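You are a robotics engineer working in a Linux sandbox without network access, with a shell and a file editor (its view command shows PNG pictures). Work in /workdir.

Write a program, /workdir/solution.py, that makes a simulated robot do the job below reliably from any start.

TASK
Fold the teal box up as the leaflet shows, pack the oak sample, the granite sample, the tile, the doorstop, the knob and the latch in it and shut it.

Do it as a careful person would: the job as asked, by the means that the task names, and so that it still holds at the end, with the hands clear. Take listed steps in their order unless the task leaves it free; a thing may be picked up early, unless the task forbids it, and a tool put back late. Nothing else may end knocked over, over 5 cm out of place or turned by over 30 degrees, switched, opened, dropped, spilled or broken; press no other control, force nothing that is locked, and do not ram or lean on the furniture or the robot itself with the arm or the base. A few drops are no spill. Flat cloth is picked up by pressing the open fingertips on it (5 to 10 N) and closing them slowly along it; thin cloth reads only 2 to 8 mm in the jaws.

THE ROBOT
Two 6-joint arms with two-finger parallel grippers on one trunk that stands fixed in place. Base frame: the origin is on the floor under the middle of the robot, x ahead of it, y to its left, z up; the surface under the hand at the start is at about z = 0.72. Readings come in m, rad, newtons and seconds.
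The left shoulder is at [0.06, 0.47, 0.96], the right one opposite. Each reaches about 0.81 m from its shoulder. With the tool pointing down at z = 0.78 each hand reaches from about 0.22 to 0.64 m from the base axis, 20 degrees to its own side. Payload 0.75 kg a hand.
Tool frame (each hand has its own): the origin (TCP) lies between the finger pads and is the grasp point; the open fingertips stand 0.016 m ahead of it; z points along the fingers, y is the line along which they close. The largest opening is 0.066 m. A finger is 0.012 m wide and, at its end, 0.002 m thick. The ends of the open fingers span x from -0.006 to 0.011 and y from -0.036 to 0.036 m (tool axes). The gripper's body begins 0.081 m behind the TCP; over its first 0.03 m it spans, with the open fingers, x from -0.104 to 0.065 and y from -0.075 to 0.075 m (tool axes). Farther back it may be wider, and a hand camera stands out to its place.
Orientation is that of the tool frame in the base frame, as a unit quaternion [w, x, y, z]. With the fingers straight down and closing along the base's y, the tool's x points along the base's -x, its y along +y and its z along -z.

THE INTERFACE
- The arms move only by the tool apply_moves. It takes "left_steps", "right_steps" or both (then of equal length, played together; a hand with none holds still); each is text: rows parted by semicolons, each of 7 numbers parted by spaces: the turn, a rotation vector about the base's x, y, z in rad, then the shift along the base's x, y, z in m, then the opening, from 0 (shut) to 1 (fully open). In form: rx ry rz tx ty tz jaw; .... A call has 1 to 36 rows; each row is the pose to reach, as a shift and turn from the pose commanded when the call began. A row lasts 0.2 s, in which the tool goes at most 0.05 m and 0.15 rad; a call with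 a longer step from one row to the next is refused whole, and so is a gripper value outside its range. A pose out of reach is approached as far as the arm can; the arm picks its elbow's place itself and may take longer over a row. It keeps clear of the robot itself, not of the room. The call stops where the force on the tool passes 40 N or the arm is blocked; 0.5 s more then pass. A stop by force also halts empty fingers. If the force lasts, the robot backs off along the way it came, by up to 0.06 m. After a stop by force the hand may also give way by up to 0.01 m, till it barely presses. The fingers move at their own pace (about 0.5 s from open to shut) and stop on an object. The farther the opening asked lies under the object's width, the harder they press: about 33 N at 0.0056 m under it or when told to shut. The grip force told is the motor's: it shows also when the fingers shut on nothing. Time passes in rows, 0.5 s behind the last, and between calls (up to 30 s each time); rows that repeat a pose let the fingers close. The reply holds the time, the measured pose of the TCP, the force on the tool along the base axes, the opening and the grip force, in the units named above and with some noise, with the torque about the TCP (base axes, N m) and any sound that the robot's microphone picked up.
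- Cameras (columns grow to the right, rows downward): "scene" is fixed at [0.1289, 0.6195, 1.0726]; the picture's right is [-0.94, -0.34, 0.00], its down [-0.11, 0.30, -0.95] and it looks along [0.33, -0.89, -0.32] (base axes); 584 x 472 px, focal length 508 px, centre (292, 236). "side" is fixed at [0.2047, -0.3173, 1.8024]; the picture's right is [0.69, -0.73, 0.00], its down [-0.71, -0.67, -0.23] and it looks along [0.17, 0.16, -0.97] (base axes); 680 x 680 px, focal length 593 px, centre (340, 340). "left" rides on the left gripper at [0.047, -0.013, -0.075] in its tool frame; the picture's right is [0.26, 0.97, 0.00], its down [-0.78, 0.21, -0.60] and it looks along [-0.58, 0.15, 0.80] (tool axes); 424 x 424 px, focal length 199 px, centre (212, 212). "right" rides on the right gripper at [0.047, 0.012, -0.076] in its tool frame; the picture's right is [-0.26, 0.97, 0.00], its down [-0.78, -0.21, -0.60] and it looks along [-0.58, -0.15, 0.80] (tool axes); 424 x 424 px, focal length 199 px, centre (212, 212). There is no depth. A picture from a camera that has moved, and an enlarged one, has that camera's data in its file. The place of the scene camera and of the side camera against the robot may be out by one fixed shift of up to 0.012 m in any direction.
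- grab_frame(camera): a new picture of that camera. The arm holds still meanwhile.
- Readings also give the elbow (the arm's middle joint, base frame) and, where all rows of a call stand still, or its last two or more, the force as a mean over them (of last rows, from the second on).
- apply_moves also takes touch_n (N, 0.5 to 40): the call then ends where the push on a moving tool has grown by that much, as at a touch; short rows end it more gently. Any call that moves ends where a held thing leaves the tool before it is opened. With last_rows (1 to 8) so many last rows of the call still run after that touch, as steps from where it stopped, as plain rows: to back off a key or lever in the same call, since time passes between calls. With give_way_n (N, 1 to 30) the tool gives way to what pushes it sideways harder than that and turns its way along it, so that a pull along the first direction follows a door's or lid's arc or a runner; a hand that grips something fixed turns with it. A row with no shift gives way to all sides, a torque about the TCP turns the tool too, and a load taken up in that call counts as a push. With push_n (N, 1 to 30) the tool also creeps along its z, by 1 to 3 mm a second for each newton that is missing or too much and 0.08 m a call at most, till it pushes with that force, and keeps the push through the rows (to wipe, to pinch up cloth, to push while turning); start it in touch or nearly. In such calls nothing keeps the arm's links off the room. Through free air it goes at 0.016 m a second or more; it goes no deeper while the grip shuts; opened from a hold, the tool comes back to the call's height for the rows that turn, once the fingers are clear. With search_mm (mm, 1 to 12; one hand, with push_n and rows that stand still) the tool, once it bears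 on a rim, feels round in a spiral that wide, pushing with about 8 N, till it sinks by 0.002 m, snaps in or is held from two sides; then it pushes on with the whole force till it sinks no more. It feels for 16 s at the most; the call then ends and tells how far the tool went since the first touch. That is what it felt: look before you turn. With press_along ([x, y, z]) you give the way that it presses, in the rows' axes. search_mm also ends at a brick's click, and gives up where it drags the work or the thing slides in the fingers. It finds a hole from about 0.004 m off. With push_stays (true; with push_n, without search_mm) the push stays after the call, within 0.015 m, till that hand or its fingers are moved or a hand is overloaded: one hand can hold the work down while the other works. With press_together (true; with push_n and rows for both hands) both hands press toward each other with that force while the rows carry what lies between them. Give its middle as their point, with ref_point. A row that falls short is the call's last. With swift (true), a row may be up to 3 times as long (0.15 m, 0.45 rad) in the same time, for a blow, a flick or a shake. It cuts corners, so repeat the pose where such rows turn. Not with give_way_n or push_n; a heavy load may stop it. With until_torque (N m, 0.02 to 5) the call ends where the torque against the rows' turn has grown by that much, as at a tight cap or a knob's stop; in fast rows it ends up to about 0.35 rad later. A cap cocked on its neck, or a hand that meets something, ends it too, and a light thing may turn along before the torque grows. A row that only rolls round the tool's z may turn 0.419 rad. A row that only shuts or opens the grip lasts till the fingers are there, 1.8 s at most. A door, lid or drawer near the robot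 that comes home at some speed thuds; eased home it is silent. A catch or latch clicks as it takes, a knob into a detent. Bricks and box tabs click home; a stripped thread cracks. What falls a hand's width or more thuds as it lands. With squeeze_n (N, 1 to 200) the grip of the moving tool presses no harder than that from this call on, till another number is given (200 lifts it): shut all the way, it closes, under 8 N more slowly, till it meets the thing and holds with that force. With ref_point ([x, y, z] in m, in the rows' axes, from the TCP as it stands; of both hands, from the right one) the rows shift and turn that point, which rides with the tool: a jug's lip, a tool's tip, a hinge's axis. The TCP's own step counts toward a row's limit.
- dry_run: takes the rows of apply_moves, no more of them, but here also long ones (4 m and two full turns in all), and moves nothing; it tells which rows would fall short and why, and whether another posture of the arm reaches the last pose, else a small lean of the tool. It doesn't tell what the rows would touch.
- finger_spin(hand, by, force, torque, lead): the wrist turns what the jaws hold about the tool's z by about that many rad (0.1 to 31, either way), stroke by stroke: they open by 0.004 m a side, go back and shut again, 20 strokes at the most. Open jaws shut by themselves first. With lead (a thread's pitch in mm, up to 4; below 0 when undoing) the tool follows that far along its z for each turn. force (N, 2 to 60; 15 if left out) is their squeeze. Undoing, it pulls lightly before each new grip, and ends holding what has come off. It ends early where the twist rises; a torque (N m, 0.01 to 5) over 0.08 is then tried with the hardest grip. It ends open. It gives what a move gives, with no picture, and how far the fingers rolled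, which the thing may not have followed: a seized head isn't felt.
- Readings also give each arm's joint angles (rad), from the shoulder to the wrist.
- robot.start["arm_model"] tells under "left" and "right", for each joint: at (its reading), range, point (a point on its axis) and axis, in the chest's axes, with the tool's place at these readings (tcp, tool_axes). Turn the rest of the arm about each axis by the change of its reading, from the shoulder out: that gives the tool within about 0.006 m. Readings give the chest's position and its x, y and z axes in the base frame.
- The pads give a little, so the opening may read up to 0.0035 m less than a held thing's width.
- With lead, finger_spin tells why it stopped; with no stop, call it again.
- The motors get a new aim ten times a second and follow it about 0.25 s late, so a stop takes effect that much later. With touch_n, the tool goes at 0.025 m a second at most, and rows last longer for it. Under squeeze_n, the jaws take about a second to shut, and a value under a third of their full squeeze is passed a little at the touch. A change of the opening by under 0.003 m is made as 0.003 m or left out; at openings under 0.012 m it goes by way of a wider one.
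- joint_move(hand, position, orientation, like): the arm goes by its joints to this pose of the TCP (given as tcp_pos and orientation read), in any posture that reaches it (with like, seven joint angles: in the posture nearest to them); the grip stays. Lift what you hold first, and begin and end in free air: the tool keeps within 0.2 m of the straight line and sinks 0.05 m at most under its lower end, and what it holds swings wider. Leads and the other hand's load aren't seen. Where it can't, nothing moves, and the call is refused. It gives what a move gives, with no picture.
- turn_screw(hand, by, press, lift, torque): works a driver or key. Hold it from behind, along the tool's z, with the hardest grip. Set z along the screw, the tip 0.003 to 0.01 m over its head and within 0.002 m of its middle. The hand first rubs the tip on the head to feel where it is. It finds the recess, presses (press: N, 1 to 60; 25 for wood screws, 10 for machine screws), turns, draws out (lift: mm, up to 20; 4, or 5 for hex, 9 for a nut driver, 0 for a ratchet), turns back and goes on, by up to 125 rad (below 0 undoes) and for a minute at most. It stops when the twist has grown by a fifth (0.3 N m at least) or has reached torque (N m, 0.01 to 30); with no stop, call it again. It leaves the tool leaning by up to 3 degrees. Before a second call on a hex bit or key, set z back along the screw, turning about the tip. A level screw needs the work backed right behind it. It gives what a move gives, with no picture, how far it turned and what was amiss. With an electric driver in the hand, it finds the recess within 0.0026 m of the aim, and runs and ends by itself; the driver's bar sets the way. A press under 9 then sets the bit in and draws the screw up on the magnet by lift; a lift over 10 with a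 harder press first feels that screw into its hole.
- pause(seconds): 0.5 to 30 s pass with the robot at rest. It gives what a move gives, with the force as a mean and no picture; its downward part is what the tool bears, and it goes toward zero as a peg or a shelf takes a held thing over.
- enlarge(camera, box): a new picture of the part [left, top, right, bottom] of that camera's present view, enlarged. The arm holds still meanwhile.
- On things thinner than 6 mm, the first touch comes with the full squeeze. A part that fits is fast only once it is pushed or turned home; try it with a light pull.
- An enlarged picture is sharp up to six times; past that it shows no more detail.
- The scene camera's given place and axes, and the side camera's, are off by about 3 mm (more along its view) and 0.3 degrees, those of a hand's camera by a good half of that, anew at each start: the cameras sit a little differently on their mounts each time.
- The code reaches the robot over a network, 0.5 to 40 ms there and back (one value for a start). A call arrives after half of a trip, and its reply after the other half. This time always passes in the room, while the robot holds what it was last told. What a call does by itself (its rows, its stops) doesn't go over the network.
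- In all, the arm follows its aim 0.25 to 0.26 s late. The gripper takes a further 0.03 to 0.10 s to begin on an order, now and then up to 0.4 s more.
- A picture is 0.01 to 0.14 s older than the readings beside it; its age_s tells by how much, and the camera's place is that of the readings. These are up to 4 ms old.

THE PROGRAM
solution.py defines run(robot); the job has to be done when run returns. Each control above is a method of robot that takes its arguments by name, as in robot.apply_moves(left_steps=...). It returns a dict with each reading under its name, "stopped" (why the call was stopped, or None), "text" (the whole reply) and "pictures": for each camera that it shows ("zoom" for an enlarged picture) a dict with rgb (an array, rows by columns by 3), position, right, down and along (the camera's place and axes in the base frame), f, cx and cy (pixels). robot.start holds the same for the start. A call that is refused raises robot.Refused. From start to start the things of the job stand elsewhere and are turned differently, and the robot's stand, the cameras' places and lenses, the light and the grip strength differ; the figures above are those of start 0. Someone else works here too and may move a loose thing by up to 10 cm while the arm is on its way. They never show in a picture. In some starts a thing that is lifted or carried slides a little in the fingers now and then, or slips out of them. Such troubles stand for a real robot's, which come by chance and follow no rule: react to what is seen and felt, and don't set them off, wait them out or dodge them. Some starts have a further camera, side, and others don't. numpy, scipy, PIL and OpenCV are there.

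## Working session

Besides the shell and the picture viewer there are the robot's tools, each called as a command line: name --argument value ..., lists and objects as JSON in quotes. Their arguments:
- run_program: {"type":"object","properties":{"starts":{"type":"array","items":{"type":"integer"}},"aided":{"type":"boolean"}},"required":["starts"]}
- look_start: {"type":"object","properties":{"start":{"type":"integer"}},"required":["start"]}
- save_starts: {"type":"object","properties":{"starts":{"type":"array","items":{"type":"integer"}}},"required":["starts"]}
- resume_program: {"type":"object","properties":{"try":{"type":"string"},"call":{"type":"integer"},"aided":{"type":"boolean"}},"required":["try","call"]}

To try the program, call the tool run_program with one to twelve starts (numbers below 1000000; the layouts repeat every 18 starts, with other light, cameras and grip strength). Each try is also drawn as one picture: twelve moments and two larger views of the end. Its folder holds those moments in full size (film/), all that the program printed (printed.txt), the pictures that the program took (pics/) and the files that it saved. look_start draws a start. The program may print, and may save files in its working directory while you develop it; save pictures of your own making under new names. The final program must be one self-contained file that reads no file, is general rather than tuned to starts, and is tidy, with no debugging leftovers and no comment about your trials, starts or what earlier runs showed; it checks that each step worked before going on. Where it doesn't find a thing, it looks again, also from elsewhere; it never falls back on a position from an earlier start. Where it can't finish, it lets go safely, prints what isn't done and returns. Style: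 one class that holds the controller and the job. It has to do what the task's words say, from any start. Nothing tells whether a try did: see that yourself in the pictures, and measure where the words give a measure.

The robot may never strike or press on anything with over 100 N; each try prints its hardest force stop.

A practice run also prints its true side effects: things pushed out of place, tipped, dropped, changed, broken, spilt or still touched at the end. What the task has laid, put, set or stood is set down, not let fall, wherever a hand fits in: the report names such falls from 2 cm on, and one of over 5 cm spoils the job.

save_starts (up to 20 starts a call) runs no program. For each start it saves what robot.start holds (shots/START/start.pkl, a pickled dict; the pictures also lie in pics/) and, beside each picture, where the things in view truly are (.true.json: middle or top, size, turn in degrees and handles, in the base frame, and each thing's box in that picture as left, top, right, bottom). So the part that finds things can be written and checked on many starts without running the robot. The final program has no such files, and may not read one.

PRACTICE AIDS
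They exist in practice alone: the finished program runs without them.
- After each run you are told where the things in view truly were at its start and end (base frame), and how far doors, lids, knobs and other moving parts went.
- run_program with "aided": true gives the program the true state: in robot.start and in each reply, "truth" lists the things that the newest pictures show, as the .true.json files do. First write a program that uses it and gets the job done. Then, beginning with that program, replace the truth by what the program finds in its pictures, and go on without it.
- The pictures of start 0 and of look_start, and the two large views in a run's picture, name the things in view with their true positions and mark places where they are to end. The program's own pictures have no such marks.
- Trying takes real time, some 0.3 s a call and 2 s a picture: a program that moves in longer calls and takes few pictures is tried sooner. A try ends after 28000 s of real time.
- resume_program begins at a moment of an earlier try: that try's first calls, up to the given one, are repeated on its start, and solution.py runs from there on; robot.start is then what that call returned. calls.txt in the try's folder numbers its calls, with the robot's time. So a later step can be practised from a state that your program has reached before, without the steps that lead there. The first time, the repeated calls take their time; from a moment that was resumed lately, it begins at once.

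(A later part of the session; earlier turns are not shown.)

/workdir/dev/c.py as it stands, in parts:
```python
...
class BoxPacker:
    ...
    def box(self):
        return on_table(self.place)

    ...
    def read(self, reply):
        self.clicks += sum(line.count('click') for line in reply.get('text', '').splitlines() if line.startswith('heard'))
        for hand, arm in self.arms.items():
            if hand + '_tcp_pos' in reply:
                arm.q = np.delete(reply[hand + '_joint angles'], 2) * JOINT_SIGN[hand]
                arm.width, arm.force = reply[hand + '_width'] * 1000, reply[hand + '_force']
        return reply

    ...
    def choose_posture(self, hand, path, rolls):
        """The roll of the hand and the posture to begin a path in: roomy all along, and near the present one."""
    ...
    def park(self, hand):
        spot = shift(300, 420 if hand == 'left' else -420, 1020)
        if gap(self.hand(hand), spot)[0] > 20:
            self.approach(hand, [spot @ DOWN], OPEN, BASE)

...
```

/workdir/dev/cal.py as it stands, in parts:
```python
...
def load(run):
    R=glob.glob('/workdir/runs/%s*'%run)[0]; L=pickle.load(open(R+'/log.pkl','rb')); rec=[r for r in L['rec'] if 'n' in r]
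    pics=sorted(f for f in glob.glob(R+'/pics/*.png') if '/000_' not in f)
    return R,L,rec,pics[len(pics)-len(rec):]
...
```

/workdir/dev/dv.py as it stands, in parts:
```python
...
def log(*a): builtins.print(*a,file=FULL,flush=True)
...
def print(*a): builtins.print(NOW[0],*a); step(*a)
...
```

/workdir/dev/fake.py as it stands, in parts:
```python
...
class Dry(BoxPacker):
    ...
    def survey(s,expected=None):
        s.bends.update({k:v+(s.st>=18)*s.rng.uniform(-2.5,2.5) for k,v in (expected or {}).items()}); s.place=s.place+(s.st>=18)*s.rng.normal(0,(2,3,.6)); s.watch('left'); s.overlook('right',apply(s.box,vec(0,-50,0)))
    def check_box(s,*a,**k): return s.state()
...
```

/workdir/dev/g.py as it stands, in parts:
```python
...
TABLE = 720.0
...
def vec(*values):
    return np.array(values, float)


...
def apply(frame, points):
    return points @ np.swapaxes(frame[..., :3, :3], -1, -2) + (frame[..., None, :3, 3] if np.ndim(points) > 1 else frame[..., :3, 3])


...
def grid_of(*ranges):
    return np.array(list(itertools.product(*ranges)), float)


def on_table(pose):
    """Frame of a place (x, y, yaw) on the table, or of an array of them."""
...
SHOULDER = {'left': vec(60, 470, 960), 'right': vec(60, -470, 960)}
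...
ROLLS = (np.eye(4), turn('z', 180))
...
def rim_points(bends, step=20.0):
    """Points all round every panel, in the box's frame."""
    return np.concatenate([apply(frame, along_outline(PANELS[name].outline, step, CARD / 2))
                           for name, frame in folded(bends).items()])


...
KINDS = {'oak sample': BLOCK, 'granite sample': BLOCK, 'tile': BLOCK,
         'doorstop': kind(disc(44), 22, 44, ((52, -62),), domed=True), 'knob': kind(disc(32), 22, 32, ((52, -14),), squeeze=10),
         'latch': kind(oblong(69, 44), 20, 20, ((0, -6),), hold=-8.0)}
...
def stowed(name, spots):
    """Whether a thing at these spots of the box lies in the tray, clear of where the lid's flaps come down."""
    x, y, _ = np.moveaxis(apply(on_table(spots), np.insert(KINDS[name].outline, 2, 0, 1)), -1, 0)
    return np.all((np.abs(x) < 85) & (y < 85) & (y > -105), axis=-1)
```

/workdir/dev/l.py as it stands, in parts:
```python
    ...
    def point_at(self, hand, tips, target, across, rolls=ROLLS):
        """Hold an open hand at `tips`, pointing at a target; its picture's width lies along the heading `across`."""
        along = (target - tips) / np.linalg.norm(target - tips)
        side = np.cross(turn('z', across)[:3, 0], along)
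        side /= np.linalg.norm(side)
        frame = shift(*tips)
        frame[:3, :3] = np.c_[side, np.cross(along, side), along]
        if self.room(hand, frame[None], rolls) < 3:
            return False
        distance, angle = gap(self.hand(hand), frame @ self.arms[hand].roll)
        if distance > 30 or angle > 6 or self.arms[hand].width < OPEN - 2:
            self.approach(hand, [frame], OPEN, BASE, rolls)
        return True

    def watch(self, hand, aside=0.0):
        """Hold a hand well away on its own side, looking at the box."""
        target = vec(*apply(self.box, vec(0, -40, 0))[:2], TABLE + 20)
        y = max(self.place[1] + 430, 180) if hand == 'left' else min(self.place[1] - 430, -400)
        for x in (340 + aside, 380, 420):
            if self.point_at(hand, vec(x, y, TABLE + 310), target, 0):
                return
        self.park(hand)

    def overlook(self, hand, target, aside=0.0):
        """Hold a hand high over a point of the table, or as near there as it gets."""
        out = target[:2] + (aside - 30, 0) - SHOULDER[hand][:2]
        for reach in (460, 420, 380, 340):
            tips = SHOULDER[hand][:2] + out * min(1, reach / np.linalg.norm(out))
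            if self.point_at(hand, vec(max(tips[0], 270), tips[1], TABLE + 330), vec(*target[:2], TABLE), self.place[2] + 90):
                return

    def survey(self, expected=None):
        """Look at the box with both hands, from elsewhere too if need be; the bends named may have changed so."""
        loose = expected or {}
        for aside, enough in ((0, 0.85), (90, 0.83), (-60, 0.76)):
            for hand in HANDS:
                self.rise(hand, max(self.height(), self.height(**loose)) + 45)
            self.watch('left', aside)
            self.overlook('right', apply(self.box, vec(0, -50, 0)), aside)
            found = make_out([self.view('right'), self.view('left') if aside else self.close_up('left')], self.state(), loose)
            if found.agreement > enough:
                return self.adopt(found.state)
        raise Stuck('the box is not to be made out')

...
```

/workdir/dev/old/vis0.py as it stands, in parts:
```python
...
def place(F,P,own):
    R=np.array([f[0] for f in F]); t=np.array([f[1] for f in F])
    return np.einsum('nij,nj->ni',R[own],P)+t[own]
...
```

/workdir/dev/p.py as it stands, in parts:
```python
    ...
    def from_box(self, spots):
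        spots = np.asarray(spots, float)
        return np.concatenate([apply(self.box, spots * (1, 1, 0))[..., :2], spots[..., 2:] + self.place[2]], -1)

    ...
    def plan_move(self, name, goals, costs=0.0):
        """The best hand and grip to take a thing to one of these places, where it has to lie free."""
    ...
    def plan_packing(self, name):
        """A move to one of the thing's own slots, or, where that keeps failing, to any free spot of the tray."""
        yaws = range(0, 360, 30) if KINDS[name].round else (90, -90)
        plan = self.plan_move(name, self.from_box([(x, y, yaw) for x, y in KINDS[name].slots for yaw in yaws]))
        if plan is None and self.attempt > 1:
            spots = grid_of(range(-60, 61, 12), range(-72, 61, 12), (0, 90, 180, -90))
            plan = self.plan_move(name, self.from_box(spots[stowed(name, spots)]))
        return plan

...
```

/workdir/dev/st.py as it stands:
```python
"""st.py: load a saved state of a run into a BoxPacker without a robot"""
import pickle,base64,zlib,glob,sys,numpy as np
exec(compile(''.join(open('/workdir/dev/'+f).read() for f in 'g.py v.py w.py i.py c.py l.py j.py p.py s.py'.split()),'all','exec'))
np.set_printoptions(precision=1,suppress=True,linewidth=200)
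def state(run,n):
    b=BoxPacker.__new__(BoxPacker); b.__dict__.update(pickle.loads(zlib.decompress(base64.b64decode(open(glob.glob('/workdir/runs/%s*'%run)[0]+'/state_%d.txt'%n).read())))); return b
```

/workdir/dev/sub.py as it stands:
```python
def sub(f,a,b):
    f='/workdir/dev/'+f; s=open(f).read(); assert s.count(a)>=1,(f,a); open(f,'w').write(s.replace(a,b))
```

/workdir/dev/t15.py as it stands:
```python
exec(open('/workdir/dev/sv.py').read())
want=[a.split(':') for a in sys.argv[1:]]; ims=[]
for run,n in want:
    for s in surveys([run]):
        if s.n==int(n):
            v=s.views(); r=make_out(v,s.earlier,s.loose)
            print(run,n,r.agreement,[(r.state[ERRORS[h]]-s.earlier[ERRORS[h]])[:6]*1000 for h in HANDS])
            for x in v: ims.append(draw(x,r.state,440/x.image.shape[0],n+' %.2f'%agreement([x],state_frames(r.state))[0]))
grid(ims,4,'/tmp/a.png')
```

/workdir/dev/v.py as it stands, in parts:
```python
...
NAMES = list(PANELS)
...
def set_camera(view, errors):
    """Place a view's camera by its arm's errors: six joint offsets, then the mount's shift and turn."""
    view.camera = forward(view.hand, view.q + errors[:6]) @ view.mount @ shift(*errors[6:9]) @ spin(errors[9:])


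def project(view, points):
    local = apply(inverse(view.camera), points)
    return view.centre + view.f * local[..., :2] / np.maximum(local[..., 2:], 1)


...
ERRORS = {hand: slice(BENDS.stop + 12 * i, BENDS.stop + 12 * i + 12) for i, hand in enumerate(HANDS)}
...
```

```bash
cd /workdir/dev; python3 - <<'E'
from sub import sub
sub('p.py',"""        yaws = range(0, 360, 30) if KINDS[name].round else (90, -90)
        plan = self.plan_move(name, self.from_box([(x, y, yaw) for x, y in KINDS[name].slots for yaw in yaws]))
        if plan is None and self.attempt > 1:
            spots = grid_of(range(-60, 61, 12), range(-72, 61, 12), (0, 90, 180, -90))
            plan = self.plan_move(name, self.from_box(spots[stowed(name, spots)]))
""","""        slots, yaws = KINDS[name].slots, range(0, 360, 30) if KINDS[name].round else (90, -90)
        plan = self.plan_move(name, self.from_box([(x, y, yaw) for x, y in slots for yaw in yaws]))
        if plan is None and self.attempt > 2:
            spots = grid_of(range(-60, 61, 12), range(-72, 61, 12), (0, 90, 180, -90))
            spots = spots[stowed(name, spots)]
            plan = self.plan_move(name, self.from_box(spots), cKDTree(slots).query(spots[:, :2])[0] / 3)
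""")
E
grep -n "bend_\|swing" ../runs/077_start67/steps.txt | cut -c1-250; ./fl 077_start67 "611 bend" "swing" 160 | head -50
```

```text
21:546 bend_wing w+ w2.8 >[360 -40 8] w3.9 | back 19 w+ 90 tuck -7
22:579 bend_wing w- w3.1 (596 err[3 1 -1]  a[0.99 0.99]) | w- 91
23:596 bend_tuck  w1.7 (611 err[1 0 -0] tuck -10/74 a[0.98 0.98]) | tuck 74
25:611 bend_tuck  w0.0 (623 err[0 0 -0] tuck 1/74 a[0.99 0.99]) | 
27:623 bend_tuck  w0.0 (635 err[4 0 -0] tuck -10/74 a[0.98 0.99]) | 
29:635 bend_tuck  w0.0 (647 err[0 1 -0] tuck 83/74 a[0.99 0.99]) | 
30:647 swing_lid  w2.8 >[360 -80 24] things knob[2 -2] tile[1 -1 1] door[2 -3] oak [-1 -1 -0] latc[2 -1 -2] gran[4 1 2] (691 err[-1 0 -0] w+ 82/90 w- 102/90 tuck 53/87 a[0.98 0.98]) | back 89 lid 93 tuck 87
== 611 bend_tuck 
614 glance by[-0.7 -1.4 0.1] err[0.7 -1.1 -0.1] back 14/19 be+ 93/90 lid 4/-1 tuck -10/74
617 r move w33.9 e[-1 1 1] F[0 1 2] box[-1 1 0 0] 
618 r jaws 0 w0.0 e[-1 1 1] F[0 0 2] box[-1 1 0 0] 
bend tuck did not work: the right hand holds 0.0 mm
619 r move w0.0 e[0 -4 2] F[-1 -1 -4] box[-1 1 0 0] 
623 survey at[362 -40 8] by[0 1 -0] err[0.2 0.2 -0.1] agree[0.99 0.99] be+ 93/90 tuck 1/74
611 bend_tuck  w0.0 (623 err[0 0 -0] tuck 1/74 a[0.99 0.99]) | 
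== 623 bend_tuck 
626 glance by[0.3 -2.9 0.2] err[0.6 -2.6 0.0] be+ 93/90 tuck 1/74
629 r move w33.9 e[-3 0 1] F[2 0 -3] box[0 3 0 0] 
630 r jaws 0 w0.0 e[-4 0 1] F[4 -2 -4] box[0 3 0 0] 
bend tuck did not work: the right hand holds 0.0 mm
631 r move w0.0 e[-2 -2 2] F[0 0 -3] box[0 3 0 0] 
635 survey at[366 -40 8] by[3 3 -0] err[3.8 0.1 -0.2] agree[0.98 0.99] back 16/20 be+ 93/90 lid 3/-1 w+ 93/90 tuck -10/74
623 bend_tuck  w0.0 (635 err[4 0 -0] tuck -10/74 a[0.98 0.99]) | 
== 635 bend_tuck 
638 glance by[-1.7 -0.9 0.1] err[2.0 -0.8 -0.0] back 16/20 be+ 93/90 lid 3/-1 tuck -10/74
641 r move w33.9 e[0 0 1] F[5 -3 -4] box[-2 1 0 0] 
642 r jaws 0 w0.0 e[0 0 1] F[3 -1 -3] box[-2 1 0 0] 
bend tuck did not work: the right hand holds 0.0 mm
643 r move w0.0 e[-1 -3 2] F[0 1 -4] box[-2 1 0 0] 
647 survey at[362 -39 8] by[-2 2 -0] err[0.3 0.9 -0.2] agree[0.99 0.99] be+ 93/90 tuck 83/74
635 bend_tuck  w0.0 (647 err[0 1 -0] tuck 83/74 a[0.99 0.99]) | 
== 647 swing_lid 
```

```bash
cd /workdir/dev; cat w.py; python3 t15.py 077_start67:611 2>&1 | tail -3
```

```text
TABLE_GRID = grid_of(range(-450, 451, 15), range(-750, 451, 15), [0])


def search_place(views, bends, around, ranges, steps):
    """The place, on a grid round a guess, at which the box covers the most teal and the least wood."""
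    places = around + grid_of(*(np.arange(-r, r + 1, s) for r, s in zip(ranges, steps)))
    scores = -np.linalg.norm((places - around) / ranges, axis=1)
    for view in views:
        eye = apply(inverse(on_table(around)), view.camera[:3, 3])
        reach = pierce(np.array(list(folded(bends).values())), eye, TABLE_GRID - eye).min(0)
        met = np.isfinite(reach)
        points = eye + reach[met, None] * (TABLE_GRID[met] - eye)
        merit = cv2.GaussianBlur(view.shows, (0, 0), 2)
        for part in np.array_split(np.arange(len(places)), len(places) // 500 + 1):
            scores[part] += pick(merit, project(view, apply(on_table(places[part]), points))).sum(1)
    return places[scores.argmax()]


def spreads(place, bends, arms):
    """Expected errors of a state; `arms` gives those of the joints and of the cameras' mounts."""
    return np.maximum(np.r_[place, np.broadcast_to(bends, len(NAMES)), arms, arms], 1e-6)


UNKNOWN_ARM = np.r_[[0.02] * 6, 2.0, 2.0, 3.5, [0.003] * 3]
KNOWN_ARM = np.r_[[0.0015] * 3, [0.003] * 3, [0.0] * 6]
# Fingertips' x, sideways distance and height, and how the hand leans ahead and inward.
CALIBRATION_SPOTS = ((340, 220, 330, 0, 0), (440, 100, 220, -0.5, 0.5), (300, 30, 200, 0.6, 0), (450, 330, 200, 0, -0.6),
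                     (290, 380, 200, 0.6, 0.3), (400, 150, 130, 0, 0.7), (330, 0, 150, -0.3, -0.6), (470, 200, 260, -0.8, 0))
FINGER_CORNERS = np.array([(6.5, -33.0, 0.0), (6.5, 33.0, 0.0)])


def usual_grey(views):
    """What stays dark in all of a hand's pictures is its own fingers."""
    return np.percentile([view.image.sum(2) for view in views], 70, axis=0).astype(np.float32)


def finger_mask(grey):
    dark = cv2.morphologyEx((grey < 0.5 * np.median(grey[:100])).astype(np.uint8), cv2.MORPH_OPEN, np.ones((3, 3)))
    dark[:130] = 0
    return cv2.dilate(dark, np.ones((3, 3))) > 0


def mount_shift(view, grey):
    """How far a hand camera sits from where it is said to, told by the corners of the open fingertips."""
    corners = apply(inverse(view.mount), FINGER_CORNERS)
    rows, offsets = [], []
    window = grid_of(np.arange(-18, 18, 0.25), np.arange(-18, 18, 0.25))
    for corner, inward in zip(corners, (1, -1)):
        pixels = view.centre + view.f * corner[:2] / corner[2] + window
        levels = pick(grey, pixels[None])[0]
        dark = levels < np.percentile(levels, [3, 70]).mean()
        found = pixels[dark][(pixels[dark] @ vec(inward * 0.7 - 0.25 * np.sign(view.mount[1, 3]), -1)).argmax()]
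        across = np.c_[np.eye(2), -(found - view.centre) / view.f]
        rows.append(across)
        offsets.append(across @ corner)
    found, misfit = np.linalg.lstsq(np.concatenate(rows), np.concatenate(offsets))[:2]
    return found, np.sqrt(misfit[0])


def agreement(views, frames, slack=3):
    """Of the outline's points that can be judged, the share with teal inside and wood outside; and their number."""
    sides = [np.zeros((0, 2))]
    for view in views:
        edges = teal_edges(view, frames, inside=False)
        if len(edges.points):
            reaches = np.maximum(2 * edges.scale, slack)[:, None] * (-1, 1)
            sides.append(pick(view.shows, edges.pixels[:, None] + reaches[..., None] * edges.normals[:, None]))
    sides = np.concatenate(sides)
    judged = sides[np.all(np.abs(sides) > 0.6, axis=1)]
    return ((judged[:, 0] > judged[:, 1] + 1).sum() + 1) / (len(judged) + 1), len(judged)


def merit(views, frames):
    """How well panels at these frames explain the views, by the teal that they cover and by their edges."""
    total = 0.0
    for view in views:
        total += PROBE_STEP ** 2 * view.probed @ np.isfinite(pierce(frames, view.camera[:3, 3], view.probes).min(0))
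        edges = teal_edges(view, frames)
        if len(edges.points):
            lines = edges.pixels[:, None] + np.arange(-2, 5)[:, None] * edges.normals[:, None]
            teal, shows = pick(view.teal, lines), pick(view.shows, lines)
            fall = np.clip((teal[:, :2].max(1) - teal[:, 2:5].min(1)) / 0.14, 0, 1) * (teal[:, 0] > 0.1)
            total += 30 * (edges.scale * (np.abs(shows[:, 6]) > 0.6)) @ (fall - 0.4)
    return total


PROBE_STEP = 4


def probe(view, place):
    """Choose the pixels by which `merit` judges a view."""
    pixels = grid_of(*(range(2, size, PROBE_STEP) for size in view.teal.shape[::-1]))
    shows = pick(view.shows, pixels[None])[0]
    x, y, _ = apply(inverse(on_table(place)), on_level(view, pixels)).T
    keep = (np.abs(shows) > 0.5) & (np.abs(x) < 300) & (y > -620) & (y < 330)
    view.probes, view.probed = sight(view, pixels[keep]), shows[keep]


def scan(views, state, name, toll):
    """Set one bend to the angle that explains the views best, if that gains more merit than the toll."""
    index = BENDS.start + NAMES.index(name)
    angles = np.r_[state[index], np.arange(0, 105, 4.0)]
    trials = np.tile(state, (len(angles), 1))
    trials[:, index] = angles
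    scores = [merit(views, state_frames(trial)) for trial in trials] - 0.5 * np.abs(angles - state[index])
    scores[0] += toll
    return trials[scores.argmax()]


def match(views, guess, loose, ranges, suspects=()):
    """Find the box near a guessed state, whose loose bends may be quite wrong; suspects change on strong evidence."""
    for view in views:
        set_camera(view, guess[ERRORS[view.hand]])
    state, bends = guess.copy(), np.array([20.0 if name in loose else 1.5 for name in NAMES])
    spread = spreads((30, 30, 10), bends * (np.arange(len(NAMES)) > 0), KNOWN_ARM)
    spread[ERRORS[views[0].hand]] /= 3
    state[PLACE] = search_place(views, dict(zip(NAMES, guess[BENDS])), guess[PLACE], ranges, np.divide(ranges, 6))
    prior = state.copy()
    state = fit(views, state, prior, spread, (14, 10, 6, 4))[0]
    for view in views:
        probe(view, state[PLACE])
    fitted = state
    for name in NAMES:
        if name in loose or name in suspects:
            state = scan(views, state, name, 0 if name in loose else 300)
    spread[state != fitted] = 20
    prior[BENDS] = np.where(spread > 5, state, prior)[BENDS]
    state = fit(views, state, prior, spread, (5, 3, 2, 2))[0]
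    return SimpleNamespace(state=state, merit=merit(views, state_frames(state)),
                           agreement=agreement(views, state_frames(state))[0])


def make_out(views, earlier, expected):
    """The box's state after a step that should have given these bends, but may have failed or pushed it away."""
    guess = earlier.copy()
    guess[BENDS] = [expected.get(name, bend) for name, bend in zip(NAMES, earlier[BENDS])]
    found, unbent = (match(views, start, expected, (42, 42, 12)) for start in (guess, earlier))
    if unbent.merit > found.merit + 130:
        found = unbent
    for start in (guess, earlier):
        if found.agreement < 0.85:
            found = max(found, match(views, start, expected, (150, 150, 42)), key=lambda result: result.merit)
    if found.agreement < 0.92:
        other = match(views, np.r_[found.state[:BENDS.stop], guess[BENDS.stop:]], expected, (24, 24, 6), NAMES[1:])
        if other.agreement > found.agreement + 0.05:
            found = other
    return found
077_start67 611 0.9771863117870723 [array([ 0.9, -0.4, -0.7, -0.2, -5. , -0. ]), array([ 0. , -0.1, -0. ,  0.1,  0.1,  0.1])]
```

View /tmp/a.png

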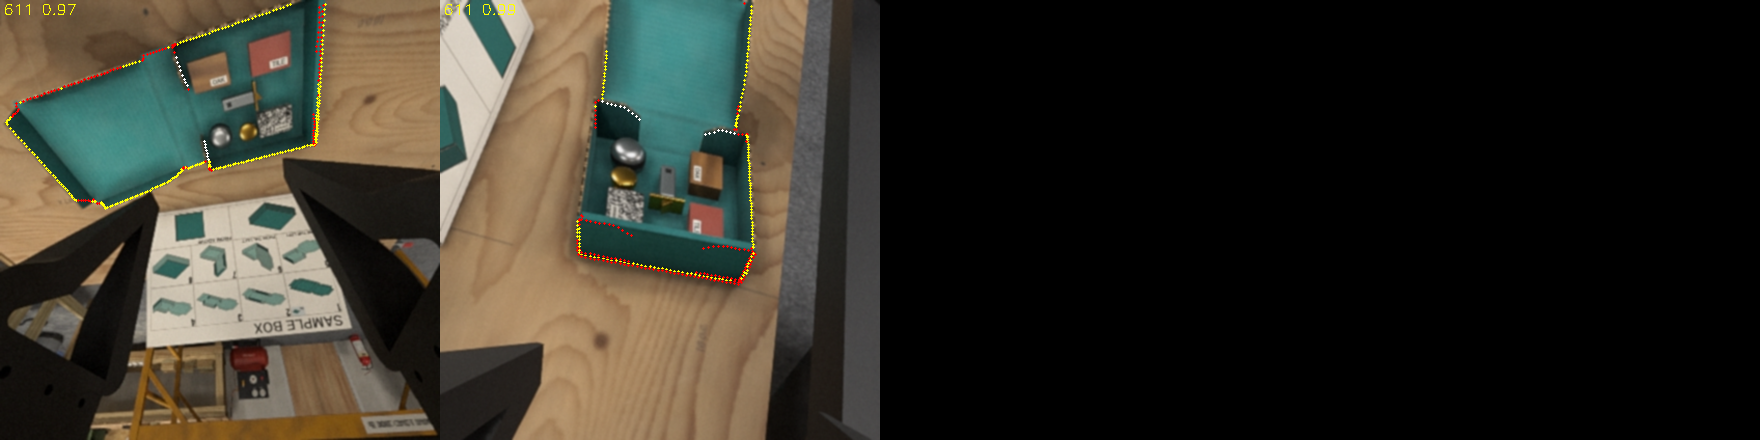

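```bash
cd /workdir/dev; cat v.py | head -75; cat > t16.py <<'E'
from st import *
import json
rows=[]
for R in sorted(glob.glob('/workdir/runs/07[67]_*')):
    L=pickle.load(open(R+'/log.pkl','rb')); b=state(R.split('/')[-1],int(sorted(glob.glob(R+'/state_*'))[0].split('_')[-1][:-4]))
    out={'left':[],'right':[]}
    for r in L['rec']:
        if 'n' in r and r['by'] in('survey','close_up'):
            h=r['hand']; lens=SimpleNamespace(hand=h,q=r['q'],**b.arms[h].lens); set_camera(lens,r['state'][ERRORS[h]])
            px=project(lens,apply(on_table(r['tplace']),rim_points({n:r['tb'].get(n,0) for n in NAMES})))
            ins=np.all((px>2)&(px<421),1); free=ins&~b.arms[h].fingers[np.clip(px[:,1].astype(int),0,423),np.clip(px[:,0].astype(int),0,423)]
            out[h].append((lens.camera[2,1]<0 if h=='left' else lens.camera[0,1]>0,ins.mean(),free.mean()))
    for h in out:
        a=np.array(out[h],float); print(R[-7:],h,'upright %.2f inside mean %.2f min %.2f free mean %.2f min %.2f'%(a[:,0].mean(),a[:,1].mean(),a[:,1].min(),a[:,2].mean(),a[:,2].min()),end=' | ')
    print()
E
python3 t16.py
```

```text
# ---------------------------------------------------------------- seeing the box
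NAMES = list(PANELS)
MAP_CORNER, MAP_SCALE = vec(-150, -390), 2


def make_maps():
    """A picture of each panel in the flat blank."""
    maps = np.zeros((len(PANELS), 600 * MAP_SCALE, 300 * MAP_SCALE), np.uint8)
    for picture, panel in zip(maps, PANELS.values()):
        cv2.fillPoly(picture, [np.round((panel.outline - MAP_CORNER) * MAP_SCALE).astype(np.int32)], 1)
    return maps > 0


MAPS = make_maps()


def on_panel(index, points):
    cells = np.clip((points - MAP_CORNER) * MAP_SCALE + 0.5, 0, vec(*MAPS.shape[:0:-1]) - 1).astype(int)
    return MAPS[index, cells[..., 1], cells[..., 0]]


def make_edges(step=5.0):
    """Points round every panel: their panel, the way out of it, and whether the card is cut there or creased."""
    rows = []
    for index, (name, panel) in enumerate(PANELS.items()):
        joined = [i for i, other in enumerate(NAMES) if other == panel.parent or PANELS[other].parent == name]
        for a, b in zip(panel.outline, np.roll(panel.outline, -1, 0)):
            length = np.linalg.norm(b - a)
            out, count = vec(b[1] - a[1], a[0] - b[0]) / length, round(length / step)
            for share in (np.arange(count) + 0.5) / max(count, 1):
                point = a + share * (b - a)
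                rows.append((index, (*point, CARD / 2), (*out, 0), not on_panel(joined, point + 1.2 * out).any()))
    return SimpleNamespace(**dict(zip(('panel', 'point', 'out', 'cut'), map(np.array, zip(*rows)))))


def carries(name, other):
    return other is not None and (name == other or carries(name, PANELS[other].parent))


EDGES = make_edges()
CARRIES = np.array([[carries(name, other) for name in NAMES] for other in NAMES])


def make_view(picture, hand, q):
    """A hand camera's picture, with where it shows teal card (1), wood (-1) or something else (0)."""
    image = cv2.GaussianBlur(picture['rgb'].astype(np.float32), (0, 0), 0.6)
    red, green, blue = cv2.split(image)
    teal = (green - red) / (green + red + 20)
    wood = ((red - blue) / (red + blue + 20) > 0.13) & (red > 55)
    camera = np.eye(4)
    camera[:3] = np.c_[picture['right'], picture['down'], picture['along'], np.multiply(picture['position'], 1000)]
    return SimpleNamespace(hand=hand, q=q, image=image, teal=teal, tint=green - red,
                           shows=((teal > 0.11) & (green > 35)).astype(np.float32) - wood,
                           mount=inverse(forward(hand, q)) @ camera, camera=camera,
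                           f=picture['f'], centre=vec(picture['cx'], picture['cy']) - 0.5)


def set_camera(view, errors):
    """Place a view's camera by its arm's errors: six joint offsets, then the mount's shift and turn."""
    view.camera = forward(view.hand, view.q + errors[:6]) @ view.mount @ shift(*errors[6:9]) @ spin(errors[9:])


def project(view, points):
    local = apply(inverse(view.camera), points)
    return view.centre + view.f * local[..., :2] / np.maximum(local[..., 2:], 1)


def sight(view, pixels):
    """Directions in which pixels look."""
    return np.insert((pixels - view.centre) / view.f, 2, 1, axis=-1) @ view.camera[:3, :3].T


def on_level(view, pixels, height=0.0):
start54 left upright 0.79 inside mean 0.98 min 0.83 free mean 0.98 min 0.83 | start54 right upright 0.91 inside mean 0.90 min 0.85 free mean 0.90 min 0.85 | 
start55 left upright 1.00 inside mean 0.97 min 0.83 free mean 0.97 min 0.83 | start55 right upright 0.86 inside mean 0.92 min 0.84 free mean 0.92 min 0.84 | 
start57 left upright 1.00 inside mean 0.95 min 0.83 free mean 0.95 min 0.83 | start57 right upright 0.85 inside mean 0.91 min 0.79 free mean 0.90 min 0.79 | 
start60 left upright 1.00 inside mean 0.97 min 0.84 free mean 0.97 min 0.84 | start60 right upright 0.96 inside mean 0.92 min 0.86 free mean 0.91 min 0.86 | 
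start62 left upright 0.97 inside mean 0.96 min 0.83 free mean 0.96 min 0.83 | start62 right upright 0.89 inside mean 0.86 min 0.76 free mean 0.86 min 0.74 | 
start63 left upright 0.74 inside mean 0.99 min 0.84 free mean 0.99 min 0.84 | start63 right upright 0.92 inside mean 0.91 min 0.82 free mean 0.91 min 0.82 | 
start56 left upright 1.00 inside mean 1.00 min 1.00 free mean 1.00 min 1.00 | start56 right upright 0.30 inside mean 0.91 min 0.83 free mean 0.82 min 0.67 | 
start64 left upright 0.96 inside mean 0.98 min 0.91 free mean 0.98 min 0.91 | start64 right upright 0.79 inside mean 0.90 min 0.81 free mean 0.89 min 0.80 | 
start65 left upright 0.97 inside mean 0.97 min 0.84 free mean 0.97 min 0.84 | start65 right upright 0.86 inside mean 0.91 min 0.83 free mean 0.90 min 0.83 | 
start67 left upright 1.00 inside mean 0.96 min 0.83 free mean 0.96 min 0.83 | start67 right upright 0.83 inside mean 0.90 min 0.85 free mean 0.89 min 0.85 | 
start68 left upright 1.00 inside mean 0.95 min 0.83 free mean 0.95 min 0.83 | start68 right upright 0.89 inside mean 0.87 min 0.80 free mean 0.87 min 0.80 | 
start70 left upright 1.00 inside mean 1.00 min 1.00 free mean 1.00 min 1.00 | start70 right upright 0.86 inside mean 0.91 min 0.80 free mean 0.90 min 0.79 | 
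```

```bash
cd /workdir/dev; grep -n "watch(\|overlook(\|point_at(" *.py | grep -v "^t1\|^fake\|^x_" | cut -c1-140; python3 - <<'E'
from sub import sub
sub('l.py','''    def watch(self, hand, aside=0.0):
        """Hold a hand well away on its own side, looking at the box."""
        target = vec(*apply(self.box, vec(0, -40, 0))[:2], TABLE + 20)
        y = max(self.place[1] + 430, 180) if hand == 'left' else min(self.place[1] - 430, -400)
        for x in (340 + aside, 380, 420):
            if self.point_at(hand, vec(x, y, TABLE + 310), target, 0):
                return
        self.park(hand)
''','''    def watch(self, aside=0.0):
        """Hold the left hand well away on its own side, looking at the box."""
        target = apply(self.box, vec(0, -130 if self.locked else -70, 20))
        for x, rolls in ((340 + aside, ROLLS[1:]), (380, ROLLS[1:]), (420, ROLLS)):
            if self.point_at('left', vec(x, max(self.place[1] + 430, 180), TABLE + 310), target, 0, rolls):
                return
        self.park('left')
''')
sub('l.py','''        out = target[:2] + (aside - 30, 0) - SHOULDER[hand][:2]
''','''        out = target[:2] + (aside - 30, 0) - SHOULDER[hand][:2]
        across = self.place[2] + (105 if hand == 'right' else 75)  # the cameras sit 15 degrees askew
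''')
sub('l.py',"vec(*target[:2], TABLE), self.place[2] + 90):","vec(*target[:2], TABLE), across):")
sub('l.py',"self.watch('left', aside)","self.watch(aside)")
sub('l.py',"its picture's width lies along the heading `across`","its jaws lie along the heading `across`")
for f in ('c.py','s.py','fake.py'):
    s=open(f).read().replace("watch('left')","watch()"); open(f,'w').write(s)
E
cat > t17.py <<'E'
from st import *
for R in sorted(glob.glob('/workdir/runs/07[67]_*'))[::2]:
    out={'left':[],'right':[]}
    for f in sorted(glob.glob(R+'/state_*')):
        b=state(R.split('/')[-1],int(f.split('_')[-1][:-4]))
        def approach(hand,path,width,frame=None,rolls=ROLLS):
            roll,q=b.choose_posture(hand,np.array(path),rolls); b.arms[hand].q=q-b.arms[hand].offset; b.arms[hand].roll=roll
        b.approach=approach; b.watch(); b.overlook('right',apply(b.box,vec(0,-50,0)))
        for h in out:
            lens=SimpleNamespace(hand=h,q=b.arms[h].q,**b.arms[h].lens); set_camera(lens,b.arms[h].errors)
            px=project(lens,apply(b.box,rim_points(b.bends)))
            ins=np.all((px>2)&(px<421),1); free=ins&~b.arms[h].fingers[np.clip(px[:,1].astype(int),0,423),np.clip(px[:,0].astype(int),0,423)]
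            out[h].append((lens.camera[2,1]<0 if h=='left' else lens.camera[0,1]>0,ins.mean(),free.mean()))
    for h in out:
        a=np.array(out[h],float); print(R[-7:],h,'upright %.2f inside mean %.2f min %.2f free mean %.2f min %.2f'%(a[:,0].mean(),a[:,1].mean(),a[:,1].min(),a[:,2].mean(),a[:,2].min()),end=' | ')
    print()
E
python3 t17.py
```

```text
c.py:329:        self.watch('left')
l.py:29:    def point_at(self, hand, tips, target, across, rolls=ROLLS):
l.py:43:    def watch(self, hand, aside=0.0):
l.py:48:            if self.point_at(hand, vec(x, y, TABLE + 310), target, 0):
l.py:52:    def overlook(self, hand, target, aside=0.0):
l.py:57:            if self.point_at(hand, vec(max(tips[0], 270), tips[1], TABLE + 330), vec(*target[:2], TABLE), self.place[2] + 90):
l.py:66:            self.watch('left', aside)
l.py:67:            self.overlook('right', apply(self.box, vec(0, -50, 0)), aside)
l.py:118:            if self.point_at(hand, tips, target, 90 * (i % 2), ROLLS[i // 2 % 2:][:1]) \
l.py:119:                    or self.point_at(hand, tips, target, 90 * (i % 2)):
l.py:149:            self.point_at('right', vec(340, min(y, -150), TABLE + 340), vec(400, y, TABLE), 90)
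l.py:166:                self.overlook(hand, vec(*target))
s.py:78:        self.watch('left')
start54 left upright 0.83 inside mean 1.00 min 0.96 free mean 1.00 min 0.96 | start54 right upright 0.91 inside mean 0.95 min 0.90 free mean 0.92 min 0.87 | 
start57 left upright 1.00 inside mean 0.97 min 0.85 free mean 0.97 min 0.85 | start57 right upright 0.80 inside mean 0.94 min 0.90 free mean 0.90 min 0.84 | 
start62 left upright 1.00 inside mean 0.97 min 0.87 free mean 0.97 min 0.87 | start62 right upright 0.96 inside mean 0.94 min 0.89 free mean 0.89 min 0.86 | 
start56 left upright 1.00 inside mean 1.00 min 1.00 free mean 1.00 min 1.00 | start56 right upright 0.80 inside mean 0.91 min 0.89 free mean 0.88 min 0.87 | 
start65 left upright 1.00 inside mean 0.99 min 0.91 free mean 0.99 min 0.91 | start65 right upright 0.96 inside mean 0.94 min 0.90 free mean 0.91 min 0.87 | 
start68 left upright 1.00 inside mean 0.97 min 0.85 free mean 0.97 min 0.85 | start68 right upright 0.92 inside mean 0.94 min 0.89 free mean 0.90 min 0.87 | 
```

```bash
cd /workdir/dev; python3 - <<'E'
from sub import sub
sub('l.py',"vec(0, -130 if self.locked else -70, 20))","vec(0, -220 if self.locked else -80, 20))")
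E
python3 t17.py; ./dry; ./dry 18 89; ./dry2 | awk 'NF>2' | grep -c DRAG
```

```text
start54 left upright 1.00 inside mean 1.00 min 1.00 free mean 1.00 min 1.00 | start54 right upright 0.91 inside mean 0.95 min 0.90 free mean 0.92 min 0.87 | 
start57 left upright 1.00 inside mean 1.00 min 1.00 free mean 1.00 min 1.00 | start57 right upright 0.80 inside mean 0.94 min 0.90 free mean 0.90 min 0.84 | 
start62 left upright 1.00 inside mean 1.00 min 1.00 free mean 1.00 min 1.00 | start62 right upright 0.96 inside mean 0.94 min 0.89 free mean 0.89 min 0.86 | 
start56 left upright 1.00 inside mean 1.00 min 1.00 free mean 1.00 min 1.00 | start56 right upright 0.80 inside mean 0.91 min 0.89 free mean 0.88 min 0.87 | 
start65 left upright 1.00 inside mean 1.00 min 1.00 free mean 1.00 min 0.99 | start65 right upright 0.96 inside mean 0.94 min 0.90 free mean 0.91 min 0.87 | 
start68 left upright 1.00 inside mean 1.00 min 1.00 free mean 1.00 min 1.00 | start68 right upright 0.92 inside mean 0.94 min 0.89 free mean 0.90 min 0.87 | 
22 4 slides 7 stanSs-!2
48 12 slides 6 stanSs+!-6
56 2 slides 6 turnEf-[36,-31,8]!1
58 4 slides 10 turnEf-[37,-27,0]!2
68 14 slides 11 stanSs-!2
33 15 slides 9 turnEf-[36,-32,8]!2
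87 15 slides 9 turnEf-[37,-32,7]!2
4
```

```bash
cd /workdir/dev
./mk dev; python3 -c "import ast;ast.parse(open('/workdir/solution.py').read())"
```

```text
(no output)
```

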